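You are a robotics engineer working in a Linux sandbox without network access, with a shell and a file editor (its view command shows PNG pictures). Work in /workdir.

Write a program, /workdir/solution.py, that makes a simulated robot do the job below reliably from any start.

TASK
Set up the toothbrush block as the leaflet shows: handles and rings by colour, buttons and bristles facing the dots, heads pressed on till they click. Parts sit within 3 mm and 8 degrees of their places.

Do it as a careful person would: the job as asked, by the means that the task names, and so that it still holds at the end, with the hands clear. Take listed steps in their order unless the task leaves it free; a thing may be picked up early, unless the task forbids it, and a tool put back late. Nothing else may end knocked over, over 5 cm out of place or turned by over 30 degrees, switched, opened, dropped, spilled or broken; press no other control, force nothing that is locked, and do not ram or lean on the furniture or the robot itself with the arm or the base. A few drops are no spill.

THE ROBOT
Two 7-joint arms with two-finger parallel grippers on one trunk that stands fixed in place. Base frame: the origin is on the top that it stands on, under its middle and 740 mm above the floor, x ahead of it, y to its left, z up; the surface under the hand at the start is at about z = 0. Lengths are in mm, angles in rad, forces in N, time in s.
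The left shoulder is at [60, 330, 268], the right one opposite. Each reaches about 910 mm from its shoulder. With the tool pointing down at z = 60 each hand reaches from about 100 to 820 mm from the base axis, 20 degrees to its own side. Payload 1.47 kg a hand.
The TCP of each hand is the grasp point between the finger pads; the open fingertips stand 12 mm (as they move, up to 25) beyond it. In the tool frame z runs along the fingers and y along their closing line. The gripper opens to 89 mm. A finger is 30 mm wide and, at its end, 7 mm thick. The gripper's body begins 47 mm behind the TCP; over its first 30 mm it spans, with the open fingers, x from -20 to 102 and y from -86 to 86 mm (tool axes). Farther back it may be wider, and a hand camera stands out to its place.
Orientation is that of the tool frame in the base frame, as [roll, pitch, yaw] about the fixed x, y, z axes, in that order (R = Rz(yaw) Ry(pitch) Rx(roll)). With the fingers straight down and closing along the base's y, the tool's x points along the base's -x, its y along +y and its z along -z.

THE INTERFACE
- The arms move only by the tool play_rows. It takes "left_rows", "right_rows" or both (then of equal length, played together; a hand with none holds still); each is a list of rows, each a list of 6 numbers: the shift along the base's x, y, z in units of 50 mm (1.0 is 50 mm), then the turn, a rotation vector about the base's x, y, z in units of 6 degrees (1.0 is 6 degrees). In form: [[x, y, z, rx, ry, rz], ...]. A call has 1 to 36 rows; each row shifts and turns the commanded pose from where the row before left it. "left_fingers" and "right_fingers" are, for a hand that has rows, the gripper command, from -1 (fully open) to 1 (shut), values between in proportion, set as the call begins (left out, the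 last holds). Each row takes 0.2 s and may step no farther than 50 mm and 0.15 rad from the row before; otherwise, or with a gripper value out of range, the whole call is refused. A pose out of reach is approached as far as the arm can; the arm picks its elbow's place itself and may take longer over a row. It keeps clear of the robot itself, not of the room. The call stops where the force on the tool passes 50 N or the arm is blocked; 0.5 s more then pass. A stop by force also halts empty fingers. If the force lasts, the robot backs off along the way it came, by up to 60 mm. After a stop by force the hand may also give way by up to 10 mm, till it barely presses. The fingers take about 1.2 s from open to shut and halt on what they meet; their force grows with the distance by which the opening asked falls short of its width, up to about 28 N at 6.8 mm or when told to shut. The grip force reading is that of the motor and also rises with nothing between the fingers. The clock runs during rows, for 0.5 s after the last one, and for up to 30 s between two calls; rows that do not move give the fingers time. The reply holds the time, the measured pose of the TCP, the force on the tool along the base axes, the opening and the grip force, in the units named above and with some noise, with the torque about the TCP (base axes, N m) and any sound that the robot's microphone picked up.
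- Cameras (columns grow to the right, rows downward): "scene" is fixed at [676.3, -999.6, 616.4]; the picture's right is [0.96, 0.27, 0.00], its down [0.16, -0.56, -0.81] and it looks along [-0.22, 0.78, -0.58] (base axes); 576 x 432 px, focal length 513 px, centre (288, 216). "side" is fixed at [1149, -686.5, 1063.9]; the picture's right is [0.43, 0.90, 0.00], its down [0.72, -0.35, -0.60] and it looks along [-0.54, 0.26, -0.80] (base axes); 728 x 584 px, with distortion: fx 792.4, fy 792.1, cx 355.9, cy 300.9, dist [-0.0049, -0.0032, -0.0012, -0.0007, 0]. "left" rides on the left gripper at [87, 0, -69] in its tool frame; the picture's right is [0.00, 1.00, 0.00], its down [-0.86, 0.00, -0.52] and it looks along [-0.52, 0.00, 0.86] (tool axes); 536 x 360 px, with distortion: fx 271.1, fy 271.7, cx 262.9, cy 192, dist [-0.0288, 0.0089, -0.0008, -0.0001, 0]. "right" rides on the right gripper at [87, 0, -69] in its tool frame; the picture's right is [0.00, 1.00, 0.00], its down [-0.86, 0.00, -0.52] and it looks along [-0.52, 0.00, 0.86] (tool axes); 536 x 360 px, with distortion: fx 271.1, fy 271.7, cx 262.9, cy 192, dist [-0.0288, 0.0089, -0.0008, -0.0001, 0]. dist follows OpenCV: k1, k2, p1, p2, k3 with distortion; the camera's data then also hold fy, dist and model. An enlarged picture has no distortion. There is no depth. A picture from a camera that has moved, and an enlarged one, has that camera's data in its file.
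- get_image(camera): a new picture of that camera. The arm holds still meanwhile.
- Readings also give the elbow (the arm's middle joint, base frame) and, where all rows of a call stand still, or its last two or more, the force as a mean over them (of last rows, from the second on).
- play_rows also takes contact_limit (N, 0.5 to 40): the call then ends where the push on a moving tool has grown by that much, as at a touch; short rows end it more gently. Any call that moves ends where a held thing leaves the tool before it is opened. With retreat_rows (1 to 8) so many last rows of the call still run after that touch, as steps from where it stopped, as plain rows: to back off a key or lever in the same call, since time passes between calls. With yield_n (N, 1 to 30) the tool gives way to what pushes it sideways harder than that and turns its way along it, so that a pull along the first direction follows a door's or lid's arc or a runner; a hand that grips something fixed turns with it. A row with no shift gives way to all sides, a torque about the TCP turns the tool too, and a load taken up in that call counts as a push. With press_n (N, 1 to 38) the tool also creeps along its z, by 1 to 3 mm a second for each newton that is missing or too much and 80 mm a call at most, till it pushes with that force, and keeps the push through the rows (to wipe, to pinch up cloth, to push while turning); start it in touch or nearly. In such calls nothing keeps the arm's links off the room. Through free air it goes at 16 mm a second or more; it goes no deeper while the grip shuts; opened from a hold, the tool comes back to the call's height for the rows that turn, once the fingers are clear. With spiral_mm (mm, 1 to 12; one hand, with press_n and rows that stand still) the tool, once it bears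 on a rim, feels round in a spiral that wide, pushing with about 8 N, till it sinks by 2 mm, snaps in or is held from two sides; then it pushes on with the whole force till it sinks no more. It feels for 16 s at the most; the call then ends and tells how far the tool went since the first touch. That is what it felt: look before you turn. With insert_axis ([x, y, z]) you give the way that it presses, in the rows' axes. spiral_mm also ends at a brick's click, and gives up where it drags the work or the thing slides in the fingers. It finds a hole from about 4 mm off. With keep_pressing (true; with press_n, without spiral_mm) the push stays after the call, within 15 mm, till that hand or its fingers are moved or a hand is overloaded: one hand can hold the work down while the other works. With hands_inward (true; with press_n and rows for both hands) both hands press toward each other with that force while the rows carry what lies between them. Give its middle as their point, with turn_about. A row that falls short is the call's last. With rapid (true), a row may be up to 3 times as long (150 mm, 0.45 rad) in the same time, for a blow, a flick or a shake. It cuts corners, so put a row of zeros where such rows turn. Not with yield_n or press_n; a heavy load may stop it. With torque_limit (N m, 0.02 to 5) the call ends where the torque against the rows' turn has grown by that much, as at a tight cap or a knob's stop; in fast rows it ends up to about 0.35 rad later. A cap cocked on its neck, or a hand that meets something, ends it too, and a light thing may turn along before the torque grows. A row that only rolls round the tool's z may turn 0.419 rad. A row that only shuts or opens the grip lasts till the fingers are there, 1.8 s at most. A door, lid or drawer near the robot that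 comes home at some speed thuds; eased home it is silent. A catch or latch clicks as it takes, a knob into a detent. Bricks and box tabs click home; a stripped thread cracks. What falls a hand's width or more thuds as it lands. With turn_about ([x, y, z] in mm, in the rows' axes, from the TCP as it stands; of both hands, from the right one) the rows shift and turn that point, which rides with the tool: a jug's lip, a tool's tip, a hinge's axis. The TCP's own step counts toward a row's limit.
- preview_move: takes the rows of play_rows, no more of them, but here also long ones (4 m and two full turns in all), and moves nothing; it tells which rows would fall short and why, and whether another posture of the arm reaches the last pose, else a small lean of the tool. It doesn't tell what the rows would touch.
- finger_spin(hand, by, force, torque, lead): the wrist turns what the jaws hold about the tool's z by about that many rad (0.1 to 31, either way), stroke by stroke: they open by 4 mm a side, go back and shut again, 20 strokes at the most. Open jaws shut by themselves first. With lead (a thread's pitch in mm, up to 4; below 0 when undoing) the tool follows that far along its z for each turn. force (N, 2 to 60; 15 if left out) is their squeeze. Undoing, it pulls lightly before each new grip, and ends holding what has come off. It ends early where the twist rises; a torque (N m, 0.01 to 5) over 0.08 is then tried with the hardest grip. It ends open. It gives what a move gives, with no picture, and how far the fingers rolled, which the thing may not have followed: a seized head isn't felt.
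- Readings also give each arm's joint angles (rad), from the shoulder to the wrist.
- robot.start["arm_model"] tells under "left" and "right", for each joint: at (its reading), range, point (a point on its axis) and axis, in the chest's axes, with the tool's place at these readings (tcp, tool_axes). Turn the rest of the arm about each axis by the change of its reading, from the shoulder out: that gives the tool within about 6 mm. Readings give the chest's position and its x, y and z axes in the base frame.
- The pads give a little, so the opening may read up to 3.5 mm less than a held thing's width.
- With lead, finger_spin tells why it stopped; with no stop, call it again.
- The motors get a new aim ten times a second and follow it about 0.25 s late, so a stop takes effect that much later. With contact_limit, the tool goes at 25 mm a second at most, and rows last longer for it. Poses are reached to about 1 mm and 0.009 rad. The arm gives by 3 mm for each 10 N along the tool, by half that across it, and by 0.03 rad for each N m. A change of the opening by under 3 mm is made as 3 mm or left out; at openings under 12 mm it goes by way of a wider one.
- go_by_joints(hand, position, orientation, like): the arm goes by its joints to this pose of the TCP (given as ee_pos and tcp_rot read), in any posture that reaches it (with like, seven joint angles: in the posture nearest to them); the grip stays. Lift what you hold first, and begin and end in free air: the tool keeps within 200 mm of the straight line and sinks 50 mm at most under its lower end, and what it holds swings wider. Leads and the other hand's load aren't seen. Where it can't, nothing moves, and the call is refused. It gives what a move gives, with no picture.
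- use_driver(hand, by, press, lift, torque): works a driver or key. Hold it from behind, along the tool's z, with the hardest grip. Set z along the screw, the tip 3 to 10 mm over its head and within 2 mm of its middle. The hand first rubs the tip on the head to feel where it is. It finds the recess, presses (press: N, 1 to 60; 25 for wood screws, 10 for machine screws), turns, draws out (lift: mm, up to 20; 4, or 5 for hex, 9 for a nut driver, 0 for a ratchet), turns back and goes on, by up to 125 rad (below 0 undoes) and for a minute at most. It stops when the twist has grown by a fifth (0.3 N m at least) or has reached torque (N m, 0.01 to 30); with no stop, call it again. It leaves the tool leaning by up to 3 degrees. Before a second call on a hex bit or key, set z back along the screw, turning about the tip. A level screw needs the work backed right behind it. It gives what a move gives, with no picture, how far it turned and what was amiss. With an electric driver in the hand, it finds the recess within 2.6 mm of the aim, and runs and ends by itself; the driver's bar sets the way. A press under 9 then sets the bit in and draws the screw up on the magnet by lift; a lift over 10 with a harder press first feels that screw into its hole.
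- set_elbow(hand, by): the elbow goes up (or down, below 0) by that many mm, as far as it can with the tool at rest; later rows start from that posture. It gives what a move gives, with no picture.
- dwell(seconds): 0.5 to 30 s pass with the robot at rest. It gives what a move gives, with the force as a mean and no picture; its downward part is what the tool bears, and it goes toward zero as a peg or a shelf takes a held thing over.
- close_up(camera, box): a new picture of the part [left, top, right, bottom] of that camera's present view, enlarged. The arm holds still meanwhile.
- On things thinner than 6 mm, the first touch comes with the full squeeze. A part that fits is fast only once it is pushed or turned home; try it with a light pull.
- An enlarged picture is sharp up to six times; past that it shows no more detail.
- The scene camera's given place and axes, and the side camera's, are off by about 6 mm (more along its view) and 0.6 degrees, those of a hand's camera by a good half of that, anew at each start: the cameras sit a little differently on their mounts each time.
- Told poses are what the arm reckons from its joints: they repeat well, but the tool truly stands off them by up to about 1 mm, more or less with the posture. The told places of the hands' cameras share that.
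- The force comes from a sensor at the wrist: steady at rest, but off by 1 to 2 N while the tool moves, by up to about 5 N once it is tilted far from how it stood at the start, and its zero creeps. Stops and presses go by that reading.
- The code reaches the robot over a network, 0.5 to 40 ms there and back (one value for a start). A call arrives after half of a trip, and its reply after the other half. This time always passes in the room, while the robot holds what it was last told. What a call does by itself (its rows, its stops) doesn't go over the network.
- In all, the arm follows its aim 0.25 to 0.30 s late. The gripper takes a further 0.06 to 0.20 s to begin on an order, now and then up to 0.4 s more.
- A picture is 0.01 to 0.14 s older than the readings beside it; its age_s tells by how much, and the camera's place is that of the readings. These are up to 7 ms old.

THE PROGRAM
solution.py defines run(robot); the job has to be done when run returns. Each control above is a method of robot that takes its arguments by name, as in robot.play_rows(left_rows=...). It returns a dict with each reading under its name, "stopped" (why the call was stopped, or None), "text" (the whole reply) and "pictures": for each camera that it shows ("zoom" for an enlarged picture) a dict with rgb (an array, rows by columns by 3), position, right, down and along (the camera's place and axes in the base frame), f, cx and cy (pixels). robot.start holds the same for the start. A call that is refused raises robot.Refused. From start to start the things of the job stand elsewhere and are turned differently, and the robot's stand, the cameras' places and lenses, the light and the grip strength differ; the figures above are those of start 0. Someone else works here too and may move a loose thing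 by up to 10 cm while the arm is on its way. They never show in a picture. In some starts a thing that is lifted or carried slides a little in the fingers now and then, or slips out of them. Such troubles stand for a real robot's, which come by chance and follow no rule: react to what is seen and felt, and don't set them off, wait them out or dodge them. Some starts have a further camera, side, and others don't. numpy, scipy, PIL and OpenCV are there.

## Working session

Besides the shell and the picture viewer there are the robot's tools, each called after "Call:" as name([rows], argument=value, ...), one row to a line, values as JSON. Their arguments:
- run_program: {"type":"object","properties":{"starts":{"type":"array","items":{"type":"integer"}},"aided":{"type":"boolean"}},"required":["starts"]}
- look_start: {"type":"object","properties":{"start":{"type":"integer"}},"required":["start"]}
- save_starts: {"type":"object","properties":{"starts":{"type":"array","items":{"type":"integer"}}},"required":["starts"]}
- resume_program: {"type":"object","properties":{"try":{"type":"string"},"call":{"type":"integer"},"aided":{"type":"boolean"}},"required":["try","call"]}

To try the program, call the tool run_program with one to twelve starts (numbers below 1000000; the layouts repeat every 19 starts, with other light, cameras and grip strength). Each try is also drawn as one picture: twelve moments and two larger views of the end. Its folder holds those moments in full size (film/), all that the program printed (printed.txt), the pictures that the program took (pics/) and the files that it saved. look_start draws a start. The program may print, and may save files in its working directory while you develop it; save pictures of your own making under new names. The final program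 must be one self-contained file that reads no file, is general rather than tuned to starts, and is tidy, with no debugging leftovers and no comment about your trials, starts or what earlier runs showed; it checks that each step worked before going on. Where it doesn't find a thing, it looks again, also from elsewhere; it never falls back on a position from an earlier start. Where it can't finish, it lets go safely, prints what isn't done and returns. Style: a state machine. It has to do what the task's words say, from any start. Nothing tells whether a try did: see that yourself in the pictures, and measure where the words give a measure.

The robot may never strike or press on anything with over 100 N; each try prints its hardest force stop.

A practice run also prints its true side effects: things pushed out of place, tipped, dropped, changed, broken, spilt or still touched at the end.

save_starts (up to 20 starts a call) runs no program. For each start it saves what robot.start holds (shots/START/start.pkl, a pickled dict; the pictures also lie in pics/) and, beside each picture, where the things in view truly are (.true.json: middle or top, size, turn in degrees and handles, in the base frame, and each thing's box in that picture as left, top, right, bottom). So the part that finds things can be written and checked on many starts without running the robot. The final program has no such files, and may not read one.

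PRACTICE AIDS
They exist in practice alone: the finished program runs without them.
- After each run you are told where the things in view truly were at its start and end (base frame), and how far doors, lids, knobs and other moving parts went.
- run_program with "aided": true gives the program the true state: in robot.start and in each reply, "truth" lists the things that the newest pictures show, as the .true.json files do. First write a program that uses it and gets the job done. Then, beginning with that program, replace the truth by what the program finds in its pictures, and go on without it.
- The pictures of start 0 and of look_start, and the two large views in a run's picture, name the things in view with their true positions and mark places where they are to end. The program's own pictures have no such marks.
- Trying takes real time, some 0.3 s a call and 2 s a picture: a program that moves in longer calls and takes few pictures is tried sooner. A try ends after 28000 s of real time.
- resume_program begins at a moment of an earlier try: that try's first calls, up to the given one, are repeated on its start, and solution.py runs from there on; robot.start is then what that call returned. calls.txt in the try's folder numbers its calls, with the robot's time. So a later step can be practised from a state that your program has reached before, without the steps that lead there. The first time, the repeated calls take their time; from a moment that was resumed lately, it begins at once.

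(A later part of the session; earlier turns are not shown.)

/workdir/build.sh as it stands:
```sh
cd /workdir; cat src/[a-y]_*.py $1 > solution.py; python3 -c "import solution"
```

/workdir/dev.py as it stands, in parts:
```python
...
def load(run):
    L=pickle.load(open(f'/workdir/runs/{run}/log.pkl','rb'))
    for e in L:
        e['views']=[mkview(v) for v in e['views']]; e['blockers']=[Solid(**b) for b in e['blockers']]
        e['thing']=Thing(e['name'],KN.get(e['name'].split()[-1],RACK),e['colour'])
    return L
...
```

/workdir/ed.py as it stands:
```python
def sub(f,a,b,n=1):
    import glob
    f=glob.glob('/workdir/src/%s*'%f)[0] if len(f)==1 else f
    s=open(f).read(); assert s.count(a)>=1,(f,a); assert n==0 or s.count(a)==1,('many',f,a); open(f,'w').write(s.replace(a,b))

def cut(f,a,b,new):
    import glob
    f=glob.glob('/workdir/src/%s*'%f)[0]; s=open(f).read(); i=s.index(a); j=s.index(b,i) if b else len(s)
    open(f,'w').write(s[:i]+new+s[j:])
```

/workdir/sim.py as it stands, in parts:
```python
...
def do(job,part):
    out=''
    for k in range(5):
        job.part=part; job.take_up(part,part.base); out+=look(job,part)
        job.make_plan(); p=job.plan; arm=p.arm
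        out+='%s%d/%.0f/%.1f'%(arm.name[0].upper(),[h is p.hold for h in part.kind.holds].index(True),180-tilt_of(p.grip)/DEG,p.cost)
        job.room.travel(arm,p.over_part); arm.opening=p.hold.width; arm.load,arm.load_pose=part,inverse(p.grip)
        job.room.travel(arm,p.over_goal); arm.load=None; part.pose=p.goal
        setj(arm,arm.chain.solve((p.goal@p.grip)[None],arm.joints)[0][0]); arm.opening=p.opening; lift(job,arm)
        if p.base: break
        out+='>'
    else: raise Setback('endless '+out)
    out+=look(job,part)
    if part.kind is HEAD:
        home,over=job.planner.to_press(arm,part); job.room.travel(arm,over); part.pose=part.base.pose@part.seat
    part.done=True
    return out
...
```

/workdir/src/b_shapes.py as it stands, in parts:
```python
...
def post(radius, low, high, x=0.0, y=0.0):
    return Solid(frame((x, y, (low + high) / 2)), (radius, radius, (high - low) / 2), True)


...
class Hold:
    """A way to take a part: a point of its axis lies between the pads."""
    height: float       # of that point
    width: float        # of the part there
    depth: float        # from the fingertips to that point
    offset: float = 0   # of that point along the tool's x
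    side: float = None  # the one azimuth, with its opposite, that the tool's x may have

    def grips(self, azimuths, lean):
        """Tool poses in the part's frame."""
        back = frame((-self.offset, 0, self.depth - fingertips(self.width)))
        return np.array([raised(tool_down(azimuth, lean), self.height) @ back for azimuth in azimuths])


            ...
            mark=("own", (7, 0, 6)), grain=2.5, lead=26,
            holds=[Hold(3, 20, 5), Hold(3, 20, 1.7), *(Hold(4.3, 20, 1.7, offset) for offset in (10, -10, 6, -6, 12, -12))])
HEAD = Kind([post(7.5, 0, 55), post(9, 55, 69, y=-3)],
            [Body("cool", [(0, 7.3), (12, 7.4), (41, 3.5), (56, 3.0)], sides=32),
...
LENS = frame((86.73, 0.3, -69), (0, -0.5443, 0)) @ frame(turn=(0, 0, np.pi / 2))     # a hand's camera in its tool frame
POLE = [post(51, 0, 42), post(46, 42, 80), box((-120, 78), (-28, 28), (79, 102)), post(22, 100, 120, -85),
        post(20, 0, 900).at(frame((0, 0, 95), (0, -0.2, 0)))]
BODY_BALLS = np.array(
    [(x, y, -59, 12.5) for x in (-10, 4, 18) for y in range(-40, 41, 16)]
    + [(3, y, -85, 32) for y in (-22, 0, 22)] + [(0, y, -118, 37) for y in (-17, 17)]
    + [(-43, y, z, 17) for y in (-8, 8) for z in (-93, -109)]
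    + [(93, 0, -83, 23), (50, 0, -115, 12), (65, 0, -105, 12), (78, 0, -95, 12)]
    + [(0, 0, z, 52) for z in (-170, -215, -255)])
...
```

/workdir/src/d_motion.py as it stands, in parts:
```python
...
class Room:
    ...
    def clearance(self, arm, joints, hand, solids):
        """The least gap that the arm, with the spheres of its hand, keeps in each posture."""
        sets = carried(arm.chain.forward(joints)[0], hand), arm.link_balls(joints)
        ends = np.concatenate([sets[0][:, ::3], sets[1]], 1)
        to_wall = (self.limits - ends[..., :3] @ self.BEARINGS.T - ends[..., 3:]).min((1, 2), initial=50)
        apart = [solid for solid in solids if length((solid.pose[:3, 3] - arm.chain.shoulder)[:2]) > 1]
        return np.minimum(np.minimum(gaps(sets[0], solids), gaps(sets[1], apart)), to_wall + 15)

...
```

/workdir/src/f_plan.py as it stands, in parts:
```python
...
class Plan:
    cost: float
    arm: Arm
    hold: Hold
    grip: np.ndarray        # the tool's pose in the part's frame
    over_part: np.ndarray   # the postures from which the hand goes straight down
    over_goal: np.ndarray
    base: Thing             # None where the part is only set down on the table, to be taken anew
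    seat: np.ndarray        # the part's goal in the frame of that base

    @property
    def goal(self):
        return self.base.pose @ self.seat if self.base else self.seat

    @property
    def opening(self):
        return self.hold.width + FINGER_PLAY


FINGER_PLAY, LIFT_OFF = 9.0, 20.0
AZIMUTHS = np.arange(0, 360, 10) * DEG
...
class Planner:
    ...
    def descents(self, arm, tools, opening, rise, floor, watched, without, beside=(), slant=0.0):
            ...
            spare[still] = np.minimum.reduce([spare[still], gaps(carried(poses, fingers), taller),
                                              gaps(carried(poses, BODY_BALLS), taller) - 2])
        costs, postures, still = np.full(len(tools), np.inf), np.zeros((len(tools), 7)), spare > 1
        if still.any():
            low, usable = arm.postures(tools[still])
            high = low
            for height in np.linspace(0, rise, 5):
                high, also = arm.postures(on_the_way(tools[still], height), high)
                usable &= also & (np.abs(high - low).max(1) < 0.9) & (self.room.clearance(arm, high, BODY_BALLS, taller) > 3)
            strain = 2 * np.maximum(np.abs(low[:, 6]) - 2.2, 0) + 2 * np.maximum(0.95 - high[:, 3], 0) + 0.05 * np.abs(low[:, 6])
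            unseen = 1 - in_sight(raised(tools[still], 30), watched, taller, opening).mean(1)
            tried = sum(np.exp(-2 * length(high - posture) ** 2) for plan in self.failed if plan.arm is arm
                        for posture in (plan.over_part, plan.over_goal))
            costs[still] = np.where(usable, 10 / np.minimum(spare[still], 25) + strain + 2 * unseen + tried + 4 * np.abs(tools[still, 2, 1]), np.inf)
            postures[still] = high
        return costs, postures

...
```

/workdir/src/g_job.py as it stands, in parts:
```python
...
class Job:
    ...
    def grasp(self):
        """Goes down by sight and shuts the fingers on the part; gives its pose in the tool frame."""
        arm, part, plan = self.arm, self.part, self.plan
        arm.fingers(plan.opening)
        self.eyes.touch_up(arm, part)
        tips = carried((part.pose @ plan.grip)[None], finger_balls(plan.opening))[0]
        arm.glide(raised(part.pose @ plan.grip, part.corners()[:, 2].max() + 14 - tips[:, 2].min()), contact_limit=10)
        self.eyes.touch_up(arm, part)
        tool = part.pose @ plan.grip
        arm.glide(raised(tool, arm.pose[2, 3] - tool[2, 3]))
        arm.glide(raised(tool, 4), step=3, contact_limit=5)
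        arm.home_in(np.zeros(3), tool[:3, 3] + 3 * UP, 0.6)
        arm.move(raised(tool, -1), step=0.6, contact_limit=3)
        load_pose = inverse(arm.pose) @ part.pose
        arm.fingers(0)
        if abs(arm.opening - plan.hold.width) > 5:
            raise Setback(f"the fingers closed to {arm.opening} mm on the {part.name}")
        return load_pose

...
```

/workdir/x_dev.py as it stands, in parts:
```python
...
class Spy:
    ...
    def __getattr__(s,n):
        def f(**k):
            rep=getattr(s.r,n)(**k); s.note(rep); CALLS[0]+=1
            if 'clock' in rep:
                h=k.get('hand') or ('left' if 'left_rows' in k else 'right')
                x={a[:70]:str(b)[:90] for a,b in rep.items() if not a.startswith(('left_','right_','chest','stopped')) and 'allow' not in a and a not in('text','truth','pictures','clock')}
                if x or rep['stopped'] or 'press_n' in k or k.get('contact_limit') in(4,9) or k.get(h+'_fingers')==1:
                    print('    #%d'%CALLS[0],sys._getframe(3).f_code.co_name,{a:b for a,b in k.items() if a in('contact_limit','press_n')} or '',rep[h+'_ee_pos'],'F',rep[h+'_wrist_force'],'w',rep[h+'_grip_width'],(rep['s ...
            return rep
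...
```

Call:
resume_program(try="017_start7", call=157)

```text
start 7: the program ran to its end; ended at 324 s after 92 calls; force stops 0; side effects: none; picture: runs/023_start7/film.png
truly, at the start (base frame, mm): toothbrush block middle [306.0, 354.0, 15.0], turned 163.0 degrees; teal toothbrush handle middle [458.0, 477.0, 79.0], turned -99.0 degrees; teal marker ring middle [110.0, 61.0, 13.0], turned -131.0 degrees; brush cover middle [20.0, 189.0, 18.0], turned -1.0 degrees; pink toothbrush handle middle [500.0, 430.0, 79.0], turned -141.0 degrees; pink marker ring middle [42.0, 69.0, 9.0], turned -9.0 degrees; brush cover middle [314.0, -2.0, 18.0], turned 70.0 degrees; rinsing beaker middle [166.0, 241.0, 43.0], turned 147.0 degrees; mint toothpaste tube middle [360.0, 531.0, 65.0], turned 128.0 degrees; brush head middle [180.0, 167.0, 44.0], turned -165.0 degrees; brush head middle [144.0, 131.0, 44.0], turned -100.0 degrees; leaflet middle [594.0, 185.0, 133.0], turned -144.0 degrees
truly, at the end (base frame, mm): toothbrush block middle [306.0, 354.0, 15.0], turned 163.0 degrees; teal toothbrush handle middle [400.0, 325.0, 86.0], turned 167.0 degrees; teal marker ring middle [400.0, 326.0, 142.0], turned -155.0 degrees; brush cover middle [20.0, 189.0, 18.0], turned -1.0 degrees; pink toothbrush handle middle [340.0, 344.0, 86.0], turned 162.0 degrees; pink marker ring middle [42.0, 69.0, 9.0], turned -9.0 degrees; brush cover middle [314.0, -2.0, 18.0], turned 70.0 degrees; rinsing beaker middle [166.0, 241.0, 43.0], turned 147.0 degrees; mint toothpaste tube middle [360.0, 531.0, 65.0], turned 128.0 degrees; brush head middle [180.0, 167.0, 44.0], turned -165.0 degrees; brush head middle [144.0, 131.0, 44.0], turned -100.0 degrees
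```

```bash
cd /workdir && head -3 runs/023_start7/printed.txt | cut -c1-900; python3 -c "
import pickle,re
for o in pickle.load(open('runs/023_start7/prev.pkl','rb')):
    t=o[-1].replace('\n','|')
    if o[2]!=-10: print(*o[:6],t[:170])
"
```

```text
28.3 [ 32.3  78.4 210.8]
{'stopped': 'None', 'text': "left hand would fall short: row 2, 3, 4, 5, 6 (row 2: the arm would meet the robot's body; short by 92.0 mm and 0.017 rad; no clear posture reaches the last pose from here)", 'left hand would fall short': "row 2, 3, 4, 5, 6 (row 2: the arm would meet the robot's body; short by 92.0 mm and 0.017 rad; no clear posture reaches the last pose from here)", 'pictures': '{}'}
                                                                                                                                                                                                                                                                                                                                                                                                                                                                                                                                                                                                                                                                                                                                                                                                                                                                                                                                    
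29 0 0 1 [-10.9, -16.8] [20.5, -2.8, -13.1] left hand would fall short: row 2, 3, 4, 5, 6 (row 2: the arm would meet the robot's body; short by 25.0 mm and 0.0 rad; no clear posture reaches the last pose from here)
29 0 0 2 [-3.3, -11.3] [20.6, 0.2, -5.3] left hand would fall short: row 3, 4, 5, 6 (row 3: the arm would meet the robot's body; short by 7.0 mm and 0.0 rad; no clear posture reaches the last pose from here; it 
29 0 0 3 [-13.3, -20.0] [20.8, -2.1, -19.4] left hand would fall short: row 2, 3, 4, 5, 6 (row 2: the arm would meet the robot's body; short by 34.0 mm and 0.0 rad; no clear posture reaches the last pose from here)
29 0 10 1 [-4.7, -9.7] [33.1, 3.5, -5.5] left hand would fall short: row 2, 3, 4, 5, 6 (row 2: the arm would meet the robot's body; short by 8.0 mm and 0.0 rad; no clear posture reaches the last pose from here; 
29 0 10 2 [1.6, -6.1] [33.2, 8.2, 1.6] left hand would fall short: row 5, 6 (row 5: the arm would meet the robot's body; short by 6.0 mm and 0.0 rad; no clear posture reaches the last pose from here; it does w
29 0 10 3 [-6.2, -12.3] [33.4, 2.6, -11.1] left hand would fall short: row 2, 3, 4, 5, 6 (row 2: the arm would meet the robot's body; short by 10.0 mm and 0.0 rad; no clear posture reaches the last pose from here)
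29 12 0 1 [-4.0, -13.6] [20.9, 4.0, -1.2] left hand would fall short: row 2, 3, 4, 5, 6 (row 2: the arm would meet the robot's body; short by 13.0 mm and 0.0 rad; no clear posture reaches the last pose from here)
29 12 0 2 [0.6, -8.5] [22.5, 9.5, -0.1] every row is in reach
29 12 0 3 [-6.7, -14.9] [21.4, 3.0, -6.9] left hand would fall short: row 2, 3, 4, 5, 6 (row 2: the arm would meet the robot's body; short by 13.0 mm and 0.0 rad; no clear posture reaches the last pose from here)
29 12 10 1 [1.7, -6.3] [33.1, 12.1, 5.8] left hand would fall short: row 2, 3, 4, 5, 6 (row 2: the arm would meet the robot's body; short by 6.0 mm and 0.0 rad; no clear posture reaches the last pose from here; 
29 12 10 2 [5.5, -6.4] [33.3, 16.7, 7.2] every row is in reach
29 12 10 3 [-0.9, -8.6] [33.5, 10.7, 0.5] left hand would fall short: row 2, 3, 4, 5, 6 (row 2: the arm would meet the robot's body; short by 7.0 mm and 0.0 rad; no clear posture reaches the last pose from here; 
29 24 0 1 [0.0, -5.7] [24.5, 13.6, 0.9] left hand would fall short: row 2, 3, 4, 5, 6 (row 2: the arm would meet the robot's body; short by 11.0 mm and 0.0 rad; no clear posture reaches the last pose from here)
29 24 0 2 [4.9, 3.7] [28.8, 19.1, 3.5] every row is in reach
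29 24 0 3 [-2.1, -12.8] [22.6, 11.1, 2.0] left hand would fall short: row 2, 3, 4, 5, 6 (row 2: the arm would meet the robot's body; short by 11.0 mm and 0.0 rad; no clear posture reaches the last pose from here)
29 24 10 1 [4.2, -6.4] [33.9, 20.2, 8.4] every row is in reach
29 24 10 2 [6.2, 1.2] [35.5, 24.6, 9.5] every row is in reach
29 24 10 3 [3.4, -6.0] [34.4, 18.9, 9.1] left hand would fall short: row 2 (row 2: the arm would meet the robot's body; short by 4.0 mm and 0.0 rad; another posture of the arm reaches the last pose)
29 35 0 1 [3.6, 2.2] [50.0, 19.9, 6.5] left hand would fall short: row 2, 3, 4, 5, 6 (row 2: the arm would meet the robot's body; short by 4.0 mm and 0.0 rad; another posture of the arm reaches the last pose)
29 35 0 2 [5.8, 5.8] [50.0, 21.1, 12.9] every row is in reach
29 35 0 3 [2.5, -1.4] [50.0, 19.6, 5.7] left hand would fall short: row 2, 3, 4, 5, 6 (row 2: the arm would meet the robot's body; short by 9.0 mm and 0.0 rad; no clear posture reaches the last pose from here)
29 35 10 1 [5.6, 2.3] [50.0, 24.2, 11.3] every row is in reach
29 35 10 2 [6.3, 5.9] [50.0, 25.3, 14.7] every row is in reach
29 35 10 3 [6.1, -3.0] [50.0, 25.7, 12.6] every row is in reach
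29 45 0 1 [4.3, 3.3] [50.0, 22.5, 16.0] every row is in reach
29 45 0 2 [6.8, 6.8] [50.0, 25.7, 23.1] every row is in reach
29 45 0 3 [5.1, 1.3] [50.0, 24.1, 12.3] left hand would fall short: row 2, 3, 4, 5, 6 (row 2: the arm would meet the robot's body; short by 6.0 mm and 0.0 rad; no clear posture reaches the last pose from here; 
29 45 10 1 [5.7, 4.7] [50.0, 26.0, 16.8] every row is in reach
29 45 10 2 [6.4, 6.3] [50.0, 27.0, 21.9] every row is in reach
29 45 10 3 [6.3, 4.6] [50.0, 26.8, 15.9] every row is in reach
24 0 0 1 [-9.1, -14.5] [20.5, -2.8, -13.1] left hand would fall short: row 2, 3, 4, 5, 6 (row 2: the arm would meet the robot's body; short by 11.0 mm and 0.0 rad; no clear posture reaches the last pose from here)
24 0 0 2 [-1.5, -11.5] [20.6, 0.2, -5.3] left hand would fall short: row 3, 4, 5, 6 (row 3: the arm would meet the robot's body; short by 7.0 mm and 0.0 rad; no clear posture reaches the last pose from here; it 
24 0 0 3 [-13.5, -17.6] [20.8, -2.1, -19.4] left hand would fall short: row 2, 3, 4, 5, 6 (row 2: the arm would meet the robot's body; short by 23.0 mm and 0.0 rad; no clear posture reaches the last pose from here)
24 0 10 1 [-3.6, -7.3] [33.1, 3.5, -5.5] left hand would fall short: row 4, 5, 6 (row 4: the arm would meet the robot's body; short by 5.0 mm and 0.0 rad; no clear posture reaches the last pose from here; it doe
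24 0 10 2 [3.2, -4.6] [33.2, 8.2, 1.6] left hand would fall short: row 5, 6 (row 5: the arm would meet the robot's body; short by 6.0 mm and 0.0 rad; no clear posture reaches the last pose from here; it does w
24 0 10 3 [-6.5, -10.4] [33.4, 2.6, -11.1] left hand would fall short: row 3, 4, 5, 6 (row 3: the arm would meet the robot's body; short by 7.0 mm and 0.0 rad; no clear posture reaches the last pose from here; it 
24 12 0 1 [-2.0, -13.8] [20.9, 4.0, -1.2] left hand would fall short: row 3, 4, 5, 6 (row 3: the arm would meet the robot's body; short by 6.0 mm and 0.0 rad; no clear posture reaches the last pose from here; it 
24 12 0 2 [1.8, -7.3] [22.5, 9.5, -0.1] every row is in reach
24 12 0 3 [-4.9, -12.7] [21.4, 3.0, -6.9] left hand would fall short: row 2, 3, 4, 5, 6 (row 2: the arm would meet the robot's body; short by 10.0 mm and 0.0 rad; no clear posture reaches the last pose from here)
24 12 10 1 [3.5, -6.9] [33.1, 12.1, 5.8] left hand would fall short: row 5, 6 (row 5: the arm would meet the robot's body; short by 5.0 mm and 0.0 rad; no clear posture reaches the last pose from here; it does w
24 12 10 2 [6.7, -5.6] [33.3, 16.7, 7.2] every row is in reach
24 12 10 3 [0.5, -6.2] [33.5, 10.7, 0.5] left hand would fall short: row 5, 6 (row 5: the arm would meet the robot's body; short by 6.0 mm and 0.0 rad; no clear posture reaches the last pose from here; it does w
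24 24 0 1 [1.4, -4.6] [24.5, 13.6, 0.9] every row is in reach
24 24 0 2 [7.1, 4.6] [28.8, 19.1, 3.5] every row is in reach
24 24 0 3 [-0.3, -11.6] [22.6, 11.1, 2.0] left hand would fall short: row 2, 3, 4, 5, 6 (row 2: the arm would meet the robot's body; short by 6.0 mm and 0.0 rad; no clear posture reaches the last pose from here)
24 24 10 1 [5.4, -5.0] [33.9, 20.2, 8.4] every row is in reach
24 24 10 2 [8.3, 2.6] [35.5, 24.6, 9.5] every row is in reach
24 24 10 3 [5.1, -6.2] [34.4, 18.9, 9.1] every row is in reach
24 35 0 1 [5.6, 4.5] [50.0, 19.9, 6.5] every row is in reach
24 35 0 2 [8.0, 8.0] [50.0, 21.1, 12.9] every row is in reach
24 35 0 3 [3.8, -0.5] [50.0, 19.6, 5.7] every row is in reach
24 35 10 1 [7.8, 3.6] [50.0, 24.2, 11.3] every row is in reach
24 35 10 2 [8.4, 8.1] [50.0, 25.3, 14.7] every row is in reach
24 35 10 3 [7.3, -1.5] [50.0, 25.7, 12.6] every row is in reach
24 45 0 1 [6.4, 5.5] [50.0, 22.5, 16.0] every row is in reach
24 45 0 2 [8.9, 8.9] [50.0, 25.7, 23.1] every row is in reach
24 45 0 3 [7.0, 3.6] [50.0, 24.1, 12.3] every row is in reach
24 45 10 1 [8.0, 7.0] [50.0, 26.0, 16.8] every row is in reach
24 45 10 2 [8.6, 8.5] [50.0, 27.0, 21.9] every row is in reach
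24 45 10 3 [8.4, 6.4] [50.0, 26.8, 15.9] every row is in reach
```

```bash
cd /workdir && cp -r src src_023 && python3 - <<'E'
from ed import *
sub('b','''    side: float = None  # the one azimuth, with its opposite, that the tool's x may have
''','''    side: float = None  # the one azimuth, with its opposite, that the tool's x may have
    play: float = 9     # by which the fingers stand wider than the part on their way to it

    @property
    def opening(self):
        return self.width + self.play
''')
sub('b','''            holds=[Hold(3, 20, 5), Hold(3, 20, 1.7), *(Hold(4.3, 20, 1.7, offset) for offset in (10, -10, 6, -6, 12, -12))])''',
'''            holds=[Hold(3, 20, 5), Hold(3, 20, 1.7),
                   *(Hold(4.3, 20, 1.7, offset, play=5) for offset in (6, -6, 10, -10, 12, -12))])''')
sub('b','POLE = [post(51, 0, 42),','POLE = [post(56, 0, 42),')
sub('f','''
    @property
    def opening(self):
        return self.hold.width + FINGER_PLAY
''','')
sub('f','FINGER_PLAY, LIFT_OFF = 9.0, 20.0','LIFT_OFF = 20.0')
sub('f','hold.width + FINGER_PLAY','hold.opening',0)
sub('g','plan.opening','plan.hold.opening',0)
sub('sim.py','p.opening','p.hold.opening',0)
sub('f','''                usable &= also & (np.abs(high - low).max(1) < 0.9) & (self.room.clearance(arm, high, BODY_BALLS, taller) > 3)
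''','''                usable &= self.room.clearance(arm, high, BODY_BALLS, taller) > 3
            usable &= also & (np.abs(high - low).max(1) < 1.2)
''')
E
grep -n FINGER_PLAY src/*.py; (python3 sim.py 7 0 2 4 6 8 10 12 14 16 > s1.txt 2>&1 & python3 sim.py 1 3 5 9 11 13 15 17 18 > s2.txt 2>&1; wait); cat s1.txt s2.txt
```

```text
7 L0/0/0.9 L0/0/0.8 L2/0/3.2 L4/10/16.1>L2/4/3.0 L0/12/2.8 L0/12/3.0 L0/24/2.4 L0/0/0.8 L3/24/5.7 L0/45/6.1 46s
0 R0/0/0.8 R1/12/2.2 R1/0/1.4 R1/0/1.2 R0/0/2.1 R0/0/2.2 R0/0/0.8 R0/12/1.6 R1/12/2.2 R0/0/0.9 17s
2 R1/0/1.3 R0/12/2.5 R1/0/1.9 R1/0/1.2 R0/0/2.2 R0/0/2.2 R0/0/0.9 R0/0/0.8 R1/12/2.8 R0/0/1.1 19s
4 L0/0/0.9 L0/0/0.8 L4/24/4.1 L1/0/2.8 L0/0/2.1 L0/0/2.2 L0/0/0.8 L0/0/0.8 L1/12/3.3 L0/0/1.3 19s
6 R0/0/0.8 R1/12/2.5 R1/0/1.3 R1/0/1.2 R0/0/2.1 R0/0/2.2 R0/0/0.8 R0/0/0.9 R1/12/2.2 R0/0/0.9 19s
8 R0/12/2.0 R0/0/0.9 R2/0/2.0 R1/0/1.2 R0/0/2.2 R0/0/2.2 R0/0/0.9 R0/0/0.8 R1/12/2.3 R0/0/1.0 16s
10 R0/0/0.9 R0/0/1.1 R2/0/4.5 R1/0/1.2 R0/0/2.1 R0/0/2.1 R0/0/0.8 R1/12/2.7 R1/12/2.2 R0/0/0.9 20s
12 R0/0/0.9 R0/0/1.1 R1/0/1.3 R1/0/1.7 R0/0/2.1 R0/0/2.2 R0/0/0.8 R0/12/1.5 R1/12/2.4 R0/12/1.8 15s
14 R0/0/0.9 R0/0/0.9 R1/0/1.2 R1/0/1.7 R0/0/2.2 R0/0/2.2 R0/0/0.8 R0/0/0.9 R3/35/8.7 R0/0/1.2 15s
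16 R0/12/1.5 R0/12/1.6 R1/0/1.2 R2/12/2.4 R0/0/2.1 R0/0/2.2 R0/12/1.6 R0/0/0.9 R1/12/2.2 R0/0/0.9 15s
1 L0/24/2.5 L0/0/0.9 L4/24/4.9 L2/12/5.0 L0/12/2.8 L0/12/2.9 L0/0/0.8 R0/12/1.5 L1/12/2.3 R0/0/1.4 23s
3 L0/12/1.6 L0/12/2.3 L4/24/4.4 R4/35/5.1 L0/0/2.1 L0/0/2.2 L0/0/0.8 R0/0/0.8 L1/12/2.2 L0/0/0.9 22s
5 R0/12/1.6 R1/12/2.9 R2/0/2.9 R1/0/1.2 R0/0/2.2 R0/0/2.1 R0/0/0.8 R0/12/1.6 R1/12/2.2 R0/0/0.9 19s
9 L0/0/0.9 L0/0/0.9 L4/24/4.3 L1/0/1.4 L0/0/2.2 L0/0/2.2 L0/0/0.8 L0/24/2.5 L1/12/2.3 L0/0/0.9 21s
11 R0/0/0.9 R1/12/7.9 R2/0/2.3 R1/0/1.2 R0/0/2.2 R0/0/2.2 R0/0/0.8 R1/0/1.6 R1/12/2.6 R0/0/0.9 28s
13 R0/12/1.5 R0/0/0.9 R2/0/2.3 R1/0/1.4 R0/0/2.1 R0/0/2.2 R0/0/0.8 R0/0/0.9 R1/12/2.2 R0/0/0.9 17s
15 L0/0/0.9 L0/0/0.8 L5/24/11.9 L3/12/4.3 L0/0/2.2 L0/0/2.3 L0/24/2.4 L1/0/1.5 L1/12/2.3 L0/0/1.0 19s
17 R0/24/2.5 R0/0/0.9 R1/0/1.3 R1/0/1.2 R0/0/2.2 R0/0/2.1 R0/0/0.8 R0/0/1.5 R1/12/2.2 R0/12/1.6 16s
18 R0/12/1.5 R0/12/1.7 R1/0/1.2 R1/0/1.2 R0/0/2.1 R0/0/2.1 R0/0/0.8 R0/12/1.8 R1/12/2.2 R0/0/0.9 16s
```

```bash
cd /workdir && sed -i "s/k.get('contact_limit') in(4,9)/k.get('contact_limit') in(4,18)/" x_dev.py && sh build.sh x_dev.py
```

```text
(no output)
```

Call:
run_program(starts=[7,14,15,6,8,13,16,17,18], aided=true)

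```text
start 7: the program ran to its end; ended at 2366 s after 1434 calls; force stops 0; side effects: none; picture: runs/024_start7/film.png
truly, at the start (base frame, mm): toothbrush block middle [306.0, 354.0, 15.0], turned 163.0 degrees; teal toothbrush handle middle [458.0, 477.0, 79.0], turned -99.0 degrees; teal marker ring middle [110.0, 61.0, 13.0], turned -131.0 degrees; brush cover middle [20.0, 189.0, 18.0], turned -1.0 degrees; pink toothbrush handle middle [500.0, 430.0, 79.0], turned -141.0 degrees; pink marker ring middle [42.0, 69.0, 9.0], turned -9.0 degrees; brush cover middle [314.0, -2.0, 18.0], turned 70.0 degrees; rinsing beaker middle [166.0, 241.0, 43.0], turned 147.0 degrees; mint toothpaste tube middle [360.0, 531.0, 65.0], turned 128.0 degrees; brush head middle [180.0, 167.0, 44.0], turned -165.0 degrees; brush head middle [144.0, 131.0, 44.0], turned -100.0 degrees; leaflet middle [594.0, 185.0, 133.0], turned -144.0 degrees
truly, at the end (base frame, mm): toothbrush block middle [306.0, 354.0, 15.0], turned 163.0 degrees; teal toothbrush handle middle [400.0, 325.0, 86.0], turned 164.0 degrees; teal marker ring middle [400.0, 325.0, 142.0], turned -49.0 degrees; brush cover middle [340.0, 346.0, 198.0], turned 113.0 degrees; pink toothbrush handle middle [340.0, 344.0, 86.0], turned 164.0 degrees; pink marker ring middle [339.0, 344.0, 142.0], turned -151.0 degrees; brush cover middle [400.0, 325.0, 199.0], turned 122.0 degrees; rinsing beaker middle [166.0, 241.0, 43.0], turned 147.0 degrees; mint toothpaste tube middle [312.0, 368.0, 82.0], turned -22.0 degrees; brush head middle [400.0, 326.0, 179.0], turned 164.0 degrees; brush head middle [340.0, 345.0, 179.0], turned 163.0 degrees; leaflet middle [594.0, 185.0, 133.0],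 turned -144.0 degrees

start 14: the program ran to its end; ended at 1178 s after 719 calls; force stops 0; side effects: none; picture: runs/024_start14/film.png
truly, at the start (base frame, mm): toothbrush block middle [322.0, -157.0, 15.0], turned -164.0 degrees; teal toothbrush handle middle [275.0, -23.0, 79.0], turned -44.0 degrees; teal marker ring middle [415.0, -467.0, 3.0], turned 106.0 degrees; brush cover middle [523.0, -550.0, 18.0], turned 69.0 degrees; pink toothbrush handle middle [159.0, -4.0, 79.0], turned -45.0 degrees; pink marker ring middle [559.0, -502.0, 13.0], turned -48.0 degrees; brush cover middle [483.0, -249.0, 18.0], turned -171.0 degrees; rinsing beaker middle [548.0, -319.0, 43.0], turned 64.0 degrees; mint toothpaste tube middle [63.0, -219.0, 65.0], turned -154.0 degrees; brush head middle [470.0, -385.0, 44.0], turned -75.0 degrees; brush head middle [506.0, -421.0, 44.0], turned -10.0 degrees; leaflet middle [621.0, -31.0, 133.0], turned -41.0 degrees
truly, at the end (base frame, mm): toothbrush block middle [322.0, -157.0, 15.0], turned -164.0 degrees; teal toothbrush handle middle [416.0, -130.0, 86.0], turned -164.0 degrees; teal marker ring middle [417.0, -130.0, 142.0], turned 141.0 degrees; brush cover middle [416.0, -130.0, 198.0], turned 124.0 degrees; pink toothbrush handle middle [356.0, -147.0, 86.0], turned -165.0 degrees; pink marker ring middle [357.0, -146.0, 142.0], turned 134.0 degrees; brush cover middle [356.0, -147.0, 198.0], turned 128.0 degrees; rinsing beaker middle [237.0, -182.0, 50.0], turned -130.0 degrees; mint toothpaste tube middle [300.0, -163.0, 72.0], turned 19.0 degrees; brush head middle [356.0, -146.0, 179.0], turned -165.0 degrees; brush head middle [416.0, -129.0, 179.0], turned -163.0 degrees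; leaflet middle [621.0, -31.0, 133.0], turned -41.0 degrees

start 15: the program ran to its end; ended at 926 s after 529 calls; force stops 0; side effects: none; picture: runs/024_start15/film.png
truly, at the start (base frame, mm): toothbrush block middle [412.0, 294.0, 15.0], turned 125.0 degrees; teal toothbrush handle middle [430.0, 418.0, 79.0], turned -101.0 degrees; teal marker ring middle [88.0, 25.0, 13.0], turned -137.0 degrees; brush cover middle [208.0, 302.0, 18.0], turned -57.0 degrees; pink toothbrush handle middle [440.0, 489.0, 79.0], turned -163.0 degrees; pink marker ring middle [27.0, 109.0, 3.0], turned 75.0 degrees; brush cover middle [149.0, -57.0, 18.0], turned 103.0 degrees; rinsing beaker middle [189.0, -122.0, 43.0], turned 38.0 degrees; mint toothpaste tube middle [611.0, 323.0, 65.0], turned 116.0 degrees; brush head middle [180.0, 96.0, 44.0], turned -165.0 degrees; brush head middle [144.0, 60.0, 44.0], turned -100.0 degrees; leaflet middle [574.0, 18.0, 133.0], turned -122.0 degrees
truly, at the end (base frame, mm): toothbrush block middle [412.0, 294.0, 15.0], turned 125.0 degrees; teal toothbrush handle middle [469.0, 214.0, 86.0], turned 124.0 degrees; teal marker ring middle [470.0, 214.0, 142.0], turned -174.0 degrees; brush cover middle [469.0, 213.0, 199.0], turned -65.0 degrees; pink toothbrush handle middle [433.0, 264.0, 86.0], turned 126.0 degrees; pink marker ring middle [434.0, 264.0, 142.0], turned 29.0 degrees; brush cover middle [433.0, 264.0, 198.0], turned 150.0 degrees; rinsing beaker middle [361.0, 366.0, 50.0], turned -128.0 degrees; mint toothpaste tube middle [400.0, 312.0, 72.0], turned 125.0 degrees; brush head middle [434.0, 265.0, 179.0], turned 125.0 degrees; brush head middle [470.0, 214.0, 179.0], turned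 124.0 degrees; leaflet middle [574.0, 18.0, 133.0], turned -122.0 degrees

start 6: the program ran to its end; ended at 941 s after 521 calls; force stops 0; side effects: none; picture: runs/024_start6/film.png
truly, at the start (base frame, mm): toothbrush block middle [358.0, -178.0, 15.0], turned -51.0 degrees; teal toothbrush handle middle [134.0, -93.0, 79.0], turned -49.0 degrees; teal marker ring middle [397.0, -438.0, 3.0], turned 35.0 degrees; brush cover middle [640.0, -344.0, 18.0], turned 106.0 degrees; pink toothbrush handle middle [129.0, -184.0, 79.0], turned -67.0 degrees; pink marker ring middle [620.0, -433.0, 3.0], turned -25.0 degrees; brush cover middle [485.0, -172.0, 18.0], turned -156.0 degrees; rinsing beaker middle [552.0, -249.0, 43.0], turned -163.0 degrees; mint toothpaste tube middle [207.0, -41.0, 65.0], turned -68.0 degrees; brush head middle [470.0, -385.0, 44.0], turned -75.0 degrees; brush head middle [506.0, -421.0, 44.0], turned -10.0 degrees; leaflet middle [573.0, 19.0, 133.0], turned -34.0 degrees
truly, at the end (base frame, mm): toothbrush block middle [358.0, -178.0, 15.0], turned -51.0 degrees; teal toothbrush handle middle [297.0, -101.0, 86.0], turned -52.0 degrees; teal marker ring middle [297.0, -101.0, 142.0], turned 103.0 degrees; brush cover middle [336.0, -150.0, 198.0], turned 78.0 degrees; pink toothbrush handle middle [336.0, -150.0, 86.0], turned -50.0 degrees; pink marker ring middle [336.0, -151.0, 142.0], turned -27.0 degrees; brush cover middle [297.0, -101.0, 198.0], turned -153.0 degrees; rinsing beaker middle [413.0, -247.0, 50.0], turned 136.0 degrees; mint toothpaste tube middle [371.0, -196.0, 72.0], turned 129.0 degrees; brush head middle [335.0, -151.0, 179.0], turned -48.0 degrees; brush head middle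 [296.0, -102.0, 179.0], turned -55.0 degrees; leaflet middle [573.0, 19.0, 133.0], turned -34.0 degrees

start 8: the program ran to its end; ended at 1074 s after 576 calls; force stops 0; side effects: none; picture: runs/024_start8/film.png
truly, at the start (base frame, mm): toothbrush block middle [431.0, -253.0, 15.0], turned 144.0 degrees; teal toothbrush handle middle [207.0, -257.0, 79.0], turned -34.0 degrees; teal marker ring middle [751.0, -400.0, 3.0], turned -60.0 degrees; brush cover middle [331.0, -365.0, 18.0], turned -2.0 degrees; pink toothbrush handle middle [273.0, -148.0, 79.0], turned -39.0 degrees; pink marker ring middle [687.0, -497.0, 3.0], turned 152.0 degrees; brush cover middle [419.0, -558.0, 18.0], turned 140.0 degrees; rinsing beaker middle [379.0, -453.0, 43.0], turned -128.0 degrees; mint toothpaste tube middle [153.0, -81.0, 65.0], turned -74.0 degrees; brush head middle [505.0, -421.0, 44.0], turned -75.0 degrees; brush head middle [541.0, -457.0, 44.0], turned -10.0 degrees; leaflet middle [588.0, -40.0, 133.0], turned -51.0 degrees
truly, at the end (base frame, mm): toothbrush block middle [431.0, -253.0, 15.0], turned 144.0 degrees; teal toothbrush handle middle [511.0, -310.0, 86.0], turned 144.0 degrees; teal marker ring middle [512.0, -309.0, 142.0], turned -44.0 degrees; brush cover middle [461.0, -273.0, 199.0], turned 12.0 degrees; pink toothbrush handle middle [461.0, -273.0, 86.0], turned 146.0 degrees; pink marker ring middle [461.0, -273.0, 142.0], turned 158.0 degrees; brush cover middle [511.0, -310.0, 198.0], turned -178.0 degrees; rinsing beaker middle [360.0, -202.0, 50.0], turned 38.0 degrees; mint toothpaste tube middle [413.0, -240.0, 72.0], turned -36.0 degrees; brush head middle [512.0, -309.0, 179.0], turned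 145.0 degrees; brush head middle [461.0, -273.0, 179.0], turned 149.0 degrees; leaflet middle [588.0, -40.0, 133.0], turned -51.0 degrees

start 13: the program ran to its end; ended at 967 s after 558 calls; force stops 0; side effects: none; picture: runs/024_start13/film.png
truly, at the start (base frame, mm): toothbrush block middle [332.0, -217.0, 15.0], turned -44.0 degrees; teal toothbrush handle middle [175.0, -222.0, 79.0], turned -37.0 degrees; teal marker ring middle [417.0, -376.0, 3.0], turned -29.0 degrees; brush cover middle [657.0, -600.0, 18.0], turned -93.0 degrees; pink toothbrush handle middle [288.0, -9.0, 79.0], turned -84.0 degrees; pink marker ring middle [640.0, -481.0, 3.0], turned 90.0 degrees; brush cover middle [429.0, -98.0, 18.0], turned -43.0 degrees; rinsing beaker middle [666.0, -276.0, 43.0], turned -46.0 degrees; mint toothpaste tube middle [213.0, 92.0, 65.0], turned -175.0 degrees; brush head middle [470.0, -385.0, 44.0], turned -75.0 degrees; brush head middle [506.0, -421.0, 44.0], turned -10.0 degrees; leaflet middle [571.0, 19.0, 133.0], turned -45.0 degrees
truly, at the end (base frame, mm): toothbrush block middle [332.0, -217.0, 15.0], turned -44.0 degrees; teal toothbrush handle middle [261.0, -148.0, 86.0], turned -44.0 degrees; teal marker ring middle [261.0, -148.0, 142.0], turned 56.0 degrees; brush cover middle [307.0, -192.0, 199.0], turned -79.0 degrees; pink toothbrush handle middle [307.0, -192.0, 86.0], turned -45.0 degrees; pink marker ring middle [306.0, -192.0, 142.0], turned 146.0 degrees; brush cover middle [262.0, -148.0, 198.0], turned 40.0 degrees; rinsing beaker middle [394.0, -278.0, 50.0], turned -91.0 degrees; mint toothpaste tube middle [348.0, -231.0, 72.0], turned 136.0 degrees; brush head middle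 [306.0, -193.0, 179.0], turned -45.0 degrees; brush head middle [261.0, -149.0, 179.0], turned -48.0 degrees; leaflet middle [571.0, 19.0, 133.0], turned -45.0 degrees

start 16: the program ran to its end; ended at 1054 s after 595 calls; force stops 0; side effects: none; picture: runs/024_start16/film.png
truly, at the start (base frame, mm): toothbrush block middle [428.0, -243.0, 15.0], turned -47.0 degrees; teal toothbrush handle middle [229.0, -249.0, 79.0], turned -48.0 degrees; teal marker ring middle [480.0, -523.0, 3.0], turned -93.0 degrees; brush cover middle [271.0, -345.0, 18.0], turned -2.0 degrees; pink toothbrush handle middle [142.0, -156.0, 79.0], turned -49.0 degrees; pink marker ring middle [710.0, -592.0, 3.0], turned 67.0 degrees; brush cover middle [520.0, -218.0, 18.0], turned -56.0 degrees; rinsing beaker middle [646.0, -432.0, 43.0], turned 24.0 degrees; mint toothpaste tube middle [248.0, -41.0, 65.0], turned -173.0 degrees; brush head middle [505.0, -421.0, 44.0], turned -75.0 degrees; brush head middle [541.0, -457.0, 44.0], turned -10.0 degrees; leaflet middle [670.0, -97.0, 133.0], turned -55.0 degrees
truly, at the end (base frame, mm): toothbrush block middle [428.0, -243.0, 15.0], turned -47.0 degrees; teal toothbrush handle middle [362.0, -172.0, 86.0], turned -46.0 degrees; teal marker ring middle [362.0, -171.0, 142.0], turned -69.0 degrees; brush cover middle [405.0, -216.0, 198.0], turned -22.0 degrees; pink toothbrush handle middle [404.0, -217.0, 86.0], turned -44.0 degrees; pink marker ring middle [404.0, -217.0, 142.0], turned 123.0 degrees; brush cover middle [362.0, -171.0, 198.0], turned -113.0 degrees; rinsing beaker middle [489.0, -308.0, 50.0], turned -10.0 degrees; mint toothpaste tube middle [444.0, -259.0, 72.0], turned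 132.0 degrees; brush head middle [404.0, -217.0, 179.0], turned -47.0 degrees; brush head middle [361.0, -172.0, 179.0], turned -45.0 degrees; leaflet middle [670.0, -97.0, 133.0], turned -55.0 degrees

start 17: the program ran to its end; ended at 951 s after 548 calls; force stops 0; side effects: none; picture: runs/024_start17/film.png
truly, at the start (base frame, mm): toothbrush block middle [328.0, -269.0, 15.0], turned 29.0 degrees; teal toothbrush handle middle [142.0, -245.0, 79.0], turned -51.0 degrees; teal marker ring middle [446.0, -533.0, 3.0], turned 9.0 degrees; brush cover middle [397.0, -453.0, 18.0], turned -9.0 degrees; pink toothbrush handle middle [174.0, -91.0, 79.0], turned -74.0 degrees; pink marker ring middle [671.0, -509.0, 3.0], turned 47.0 degrees; brush cover middle [647.0, -243.0, 18.0], turned 27.0 degrees; rinsing beaker middle [738.0, -397.0, 43.0], turned -173.0 degrees; mint toothpaste tube middle [92.0, 71.0, 65.0], turned -126.0 degrees; brush head middle [470.0, -456.0, 44.0], turned -75.0 degrees; brush head middle [506.0, -492.0, 44.0], turned -10.0 degrees; leaflet middle [507.0, -23.0, 133.0], turned -36.0 degrees
truly, at the end (base frame, mm): toothbrush block middle [328.0, -269.0, 15.0], turned 29.0 degrees; teal toothbrush handle middle [243.0, -317.0, 86.0], turned 26.0 degrees; teal marker ring middle [243.0, -317.0, 142.0], turned 135.0 degrees; brush cover middle [243.0, -317.0, 198.0], turned 16.0 degrees; pink toothbrush handle middle [296.0, -287.0, 86.0], turned 28.0 degrees; pink marker ring middle [296.0, -287.0, 142.0], turned 75.0 degrees; brush cover middle [297.0, -287.0, 198.0], turned 99.0 degrees; rinsing beaker middle [405.0, -226.0, 50.0], turned 90.0 degrees; mint toothpaste tube middle [347.0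, -258.0, 72.0], turned -150.0 degrees; brush head middle [297.0, -287.0, 179.0], turned 31.0 degrees; brush head middle [243.0, -318.0, 179.0], turned 25.0 degrees; leaflet middle [507.0, -23.0, 133.0], turned -36.0 degrees

start 18: the program ran to its end; ended at 1055 s after 614 calls; force stops 0; side effects: none; picture: runs/024_start18/film.png
truly, at the start (base frame, mm): toothbrush block middle [290.0, -219.0, 15.0], turned 4.0 degrees; teal toothbrush handle middle [259.0, 21.0, 79.0], turned -6.0 degrees; teal marker ring middle [556.0, -318.0, 3.0], turned -80.0 degrees; brush cover middle [424.0, -503.0, 18.0], turned 169.0 degrees; pink toothbrush handle middle [87.0, -134.0, 79.0], turned -46.0 degrees; pink marker ring middle [655.0, -511.0, 3.0], turned -124.0 degrees; brush cover middle [689.0, -318.0, 18.0], turned 107.0 degrees; rinsing beaker middle [486.0, -609.0, 43.0], turned -170.0 degrees; mint toothpaste tube middle [126.0, 23.0, 65.0], turned 143.0 degrees; brush head middle [434.0, -350.0, 44.0], turned -75.0 degrees; brush head middle [470.0, -386.0, 44.0], turned -10.0 degrees; leaflet middle [552.0, -84.0, 133.0], turned -44.0 degrees
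truly, at the end (base frame, mm): toothbrush block middle [290.0, -219.0, 15.0], turned 4.0 degrees; teal toothbrush handle middle [192.0, -227.0, 86.0], turned 10.0 degrees; teal marker ring middle [193.0, -226.0, 142.0], turned -38.0 degrees; brush cover middle [192.0, -227.0, 198.0], turned -124.0 degrees; pink toothbrush handle middle [254.0, -221.0, 86.0], turned 4.0 degrees; pink marker ring middle [254.0, -221.0, 142.0], turned -79.0 degrees; brush cover middle [255.0, -222.0, 198.0], turned -174.0 degrees; rinsing beaker middle [377.0, -213.0, 50.0], turned -131.0 degrees; mint toothpaste tube middle [312.0, -217.0, 72.0], turned 4.0 degrees; brush head middle [254.0, -222.0, 179.0], turned 9.0 degrees; brush head middle [193.0, -227.0, 179.0], turned 7.0 degrees; leaflet middle [552.0, -84.0, 133.0], turned -44.0 degrees
```

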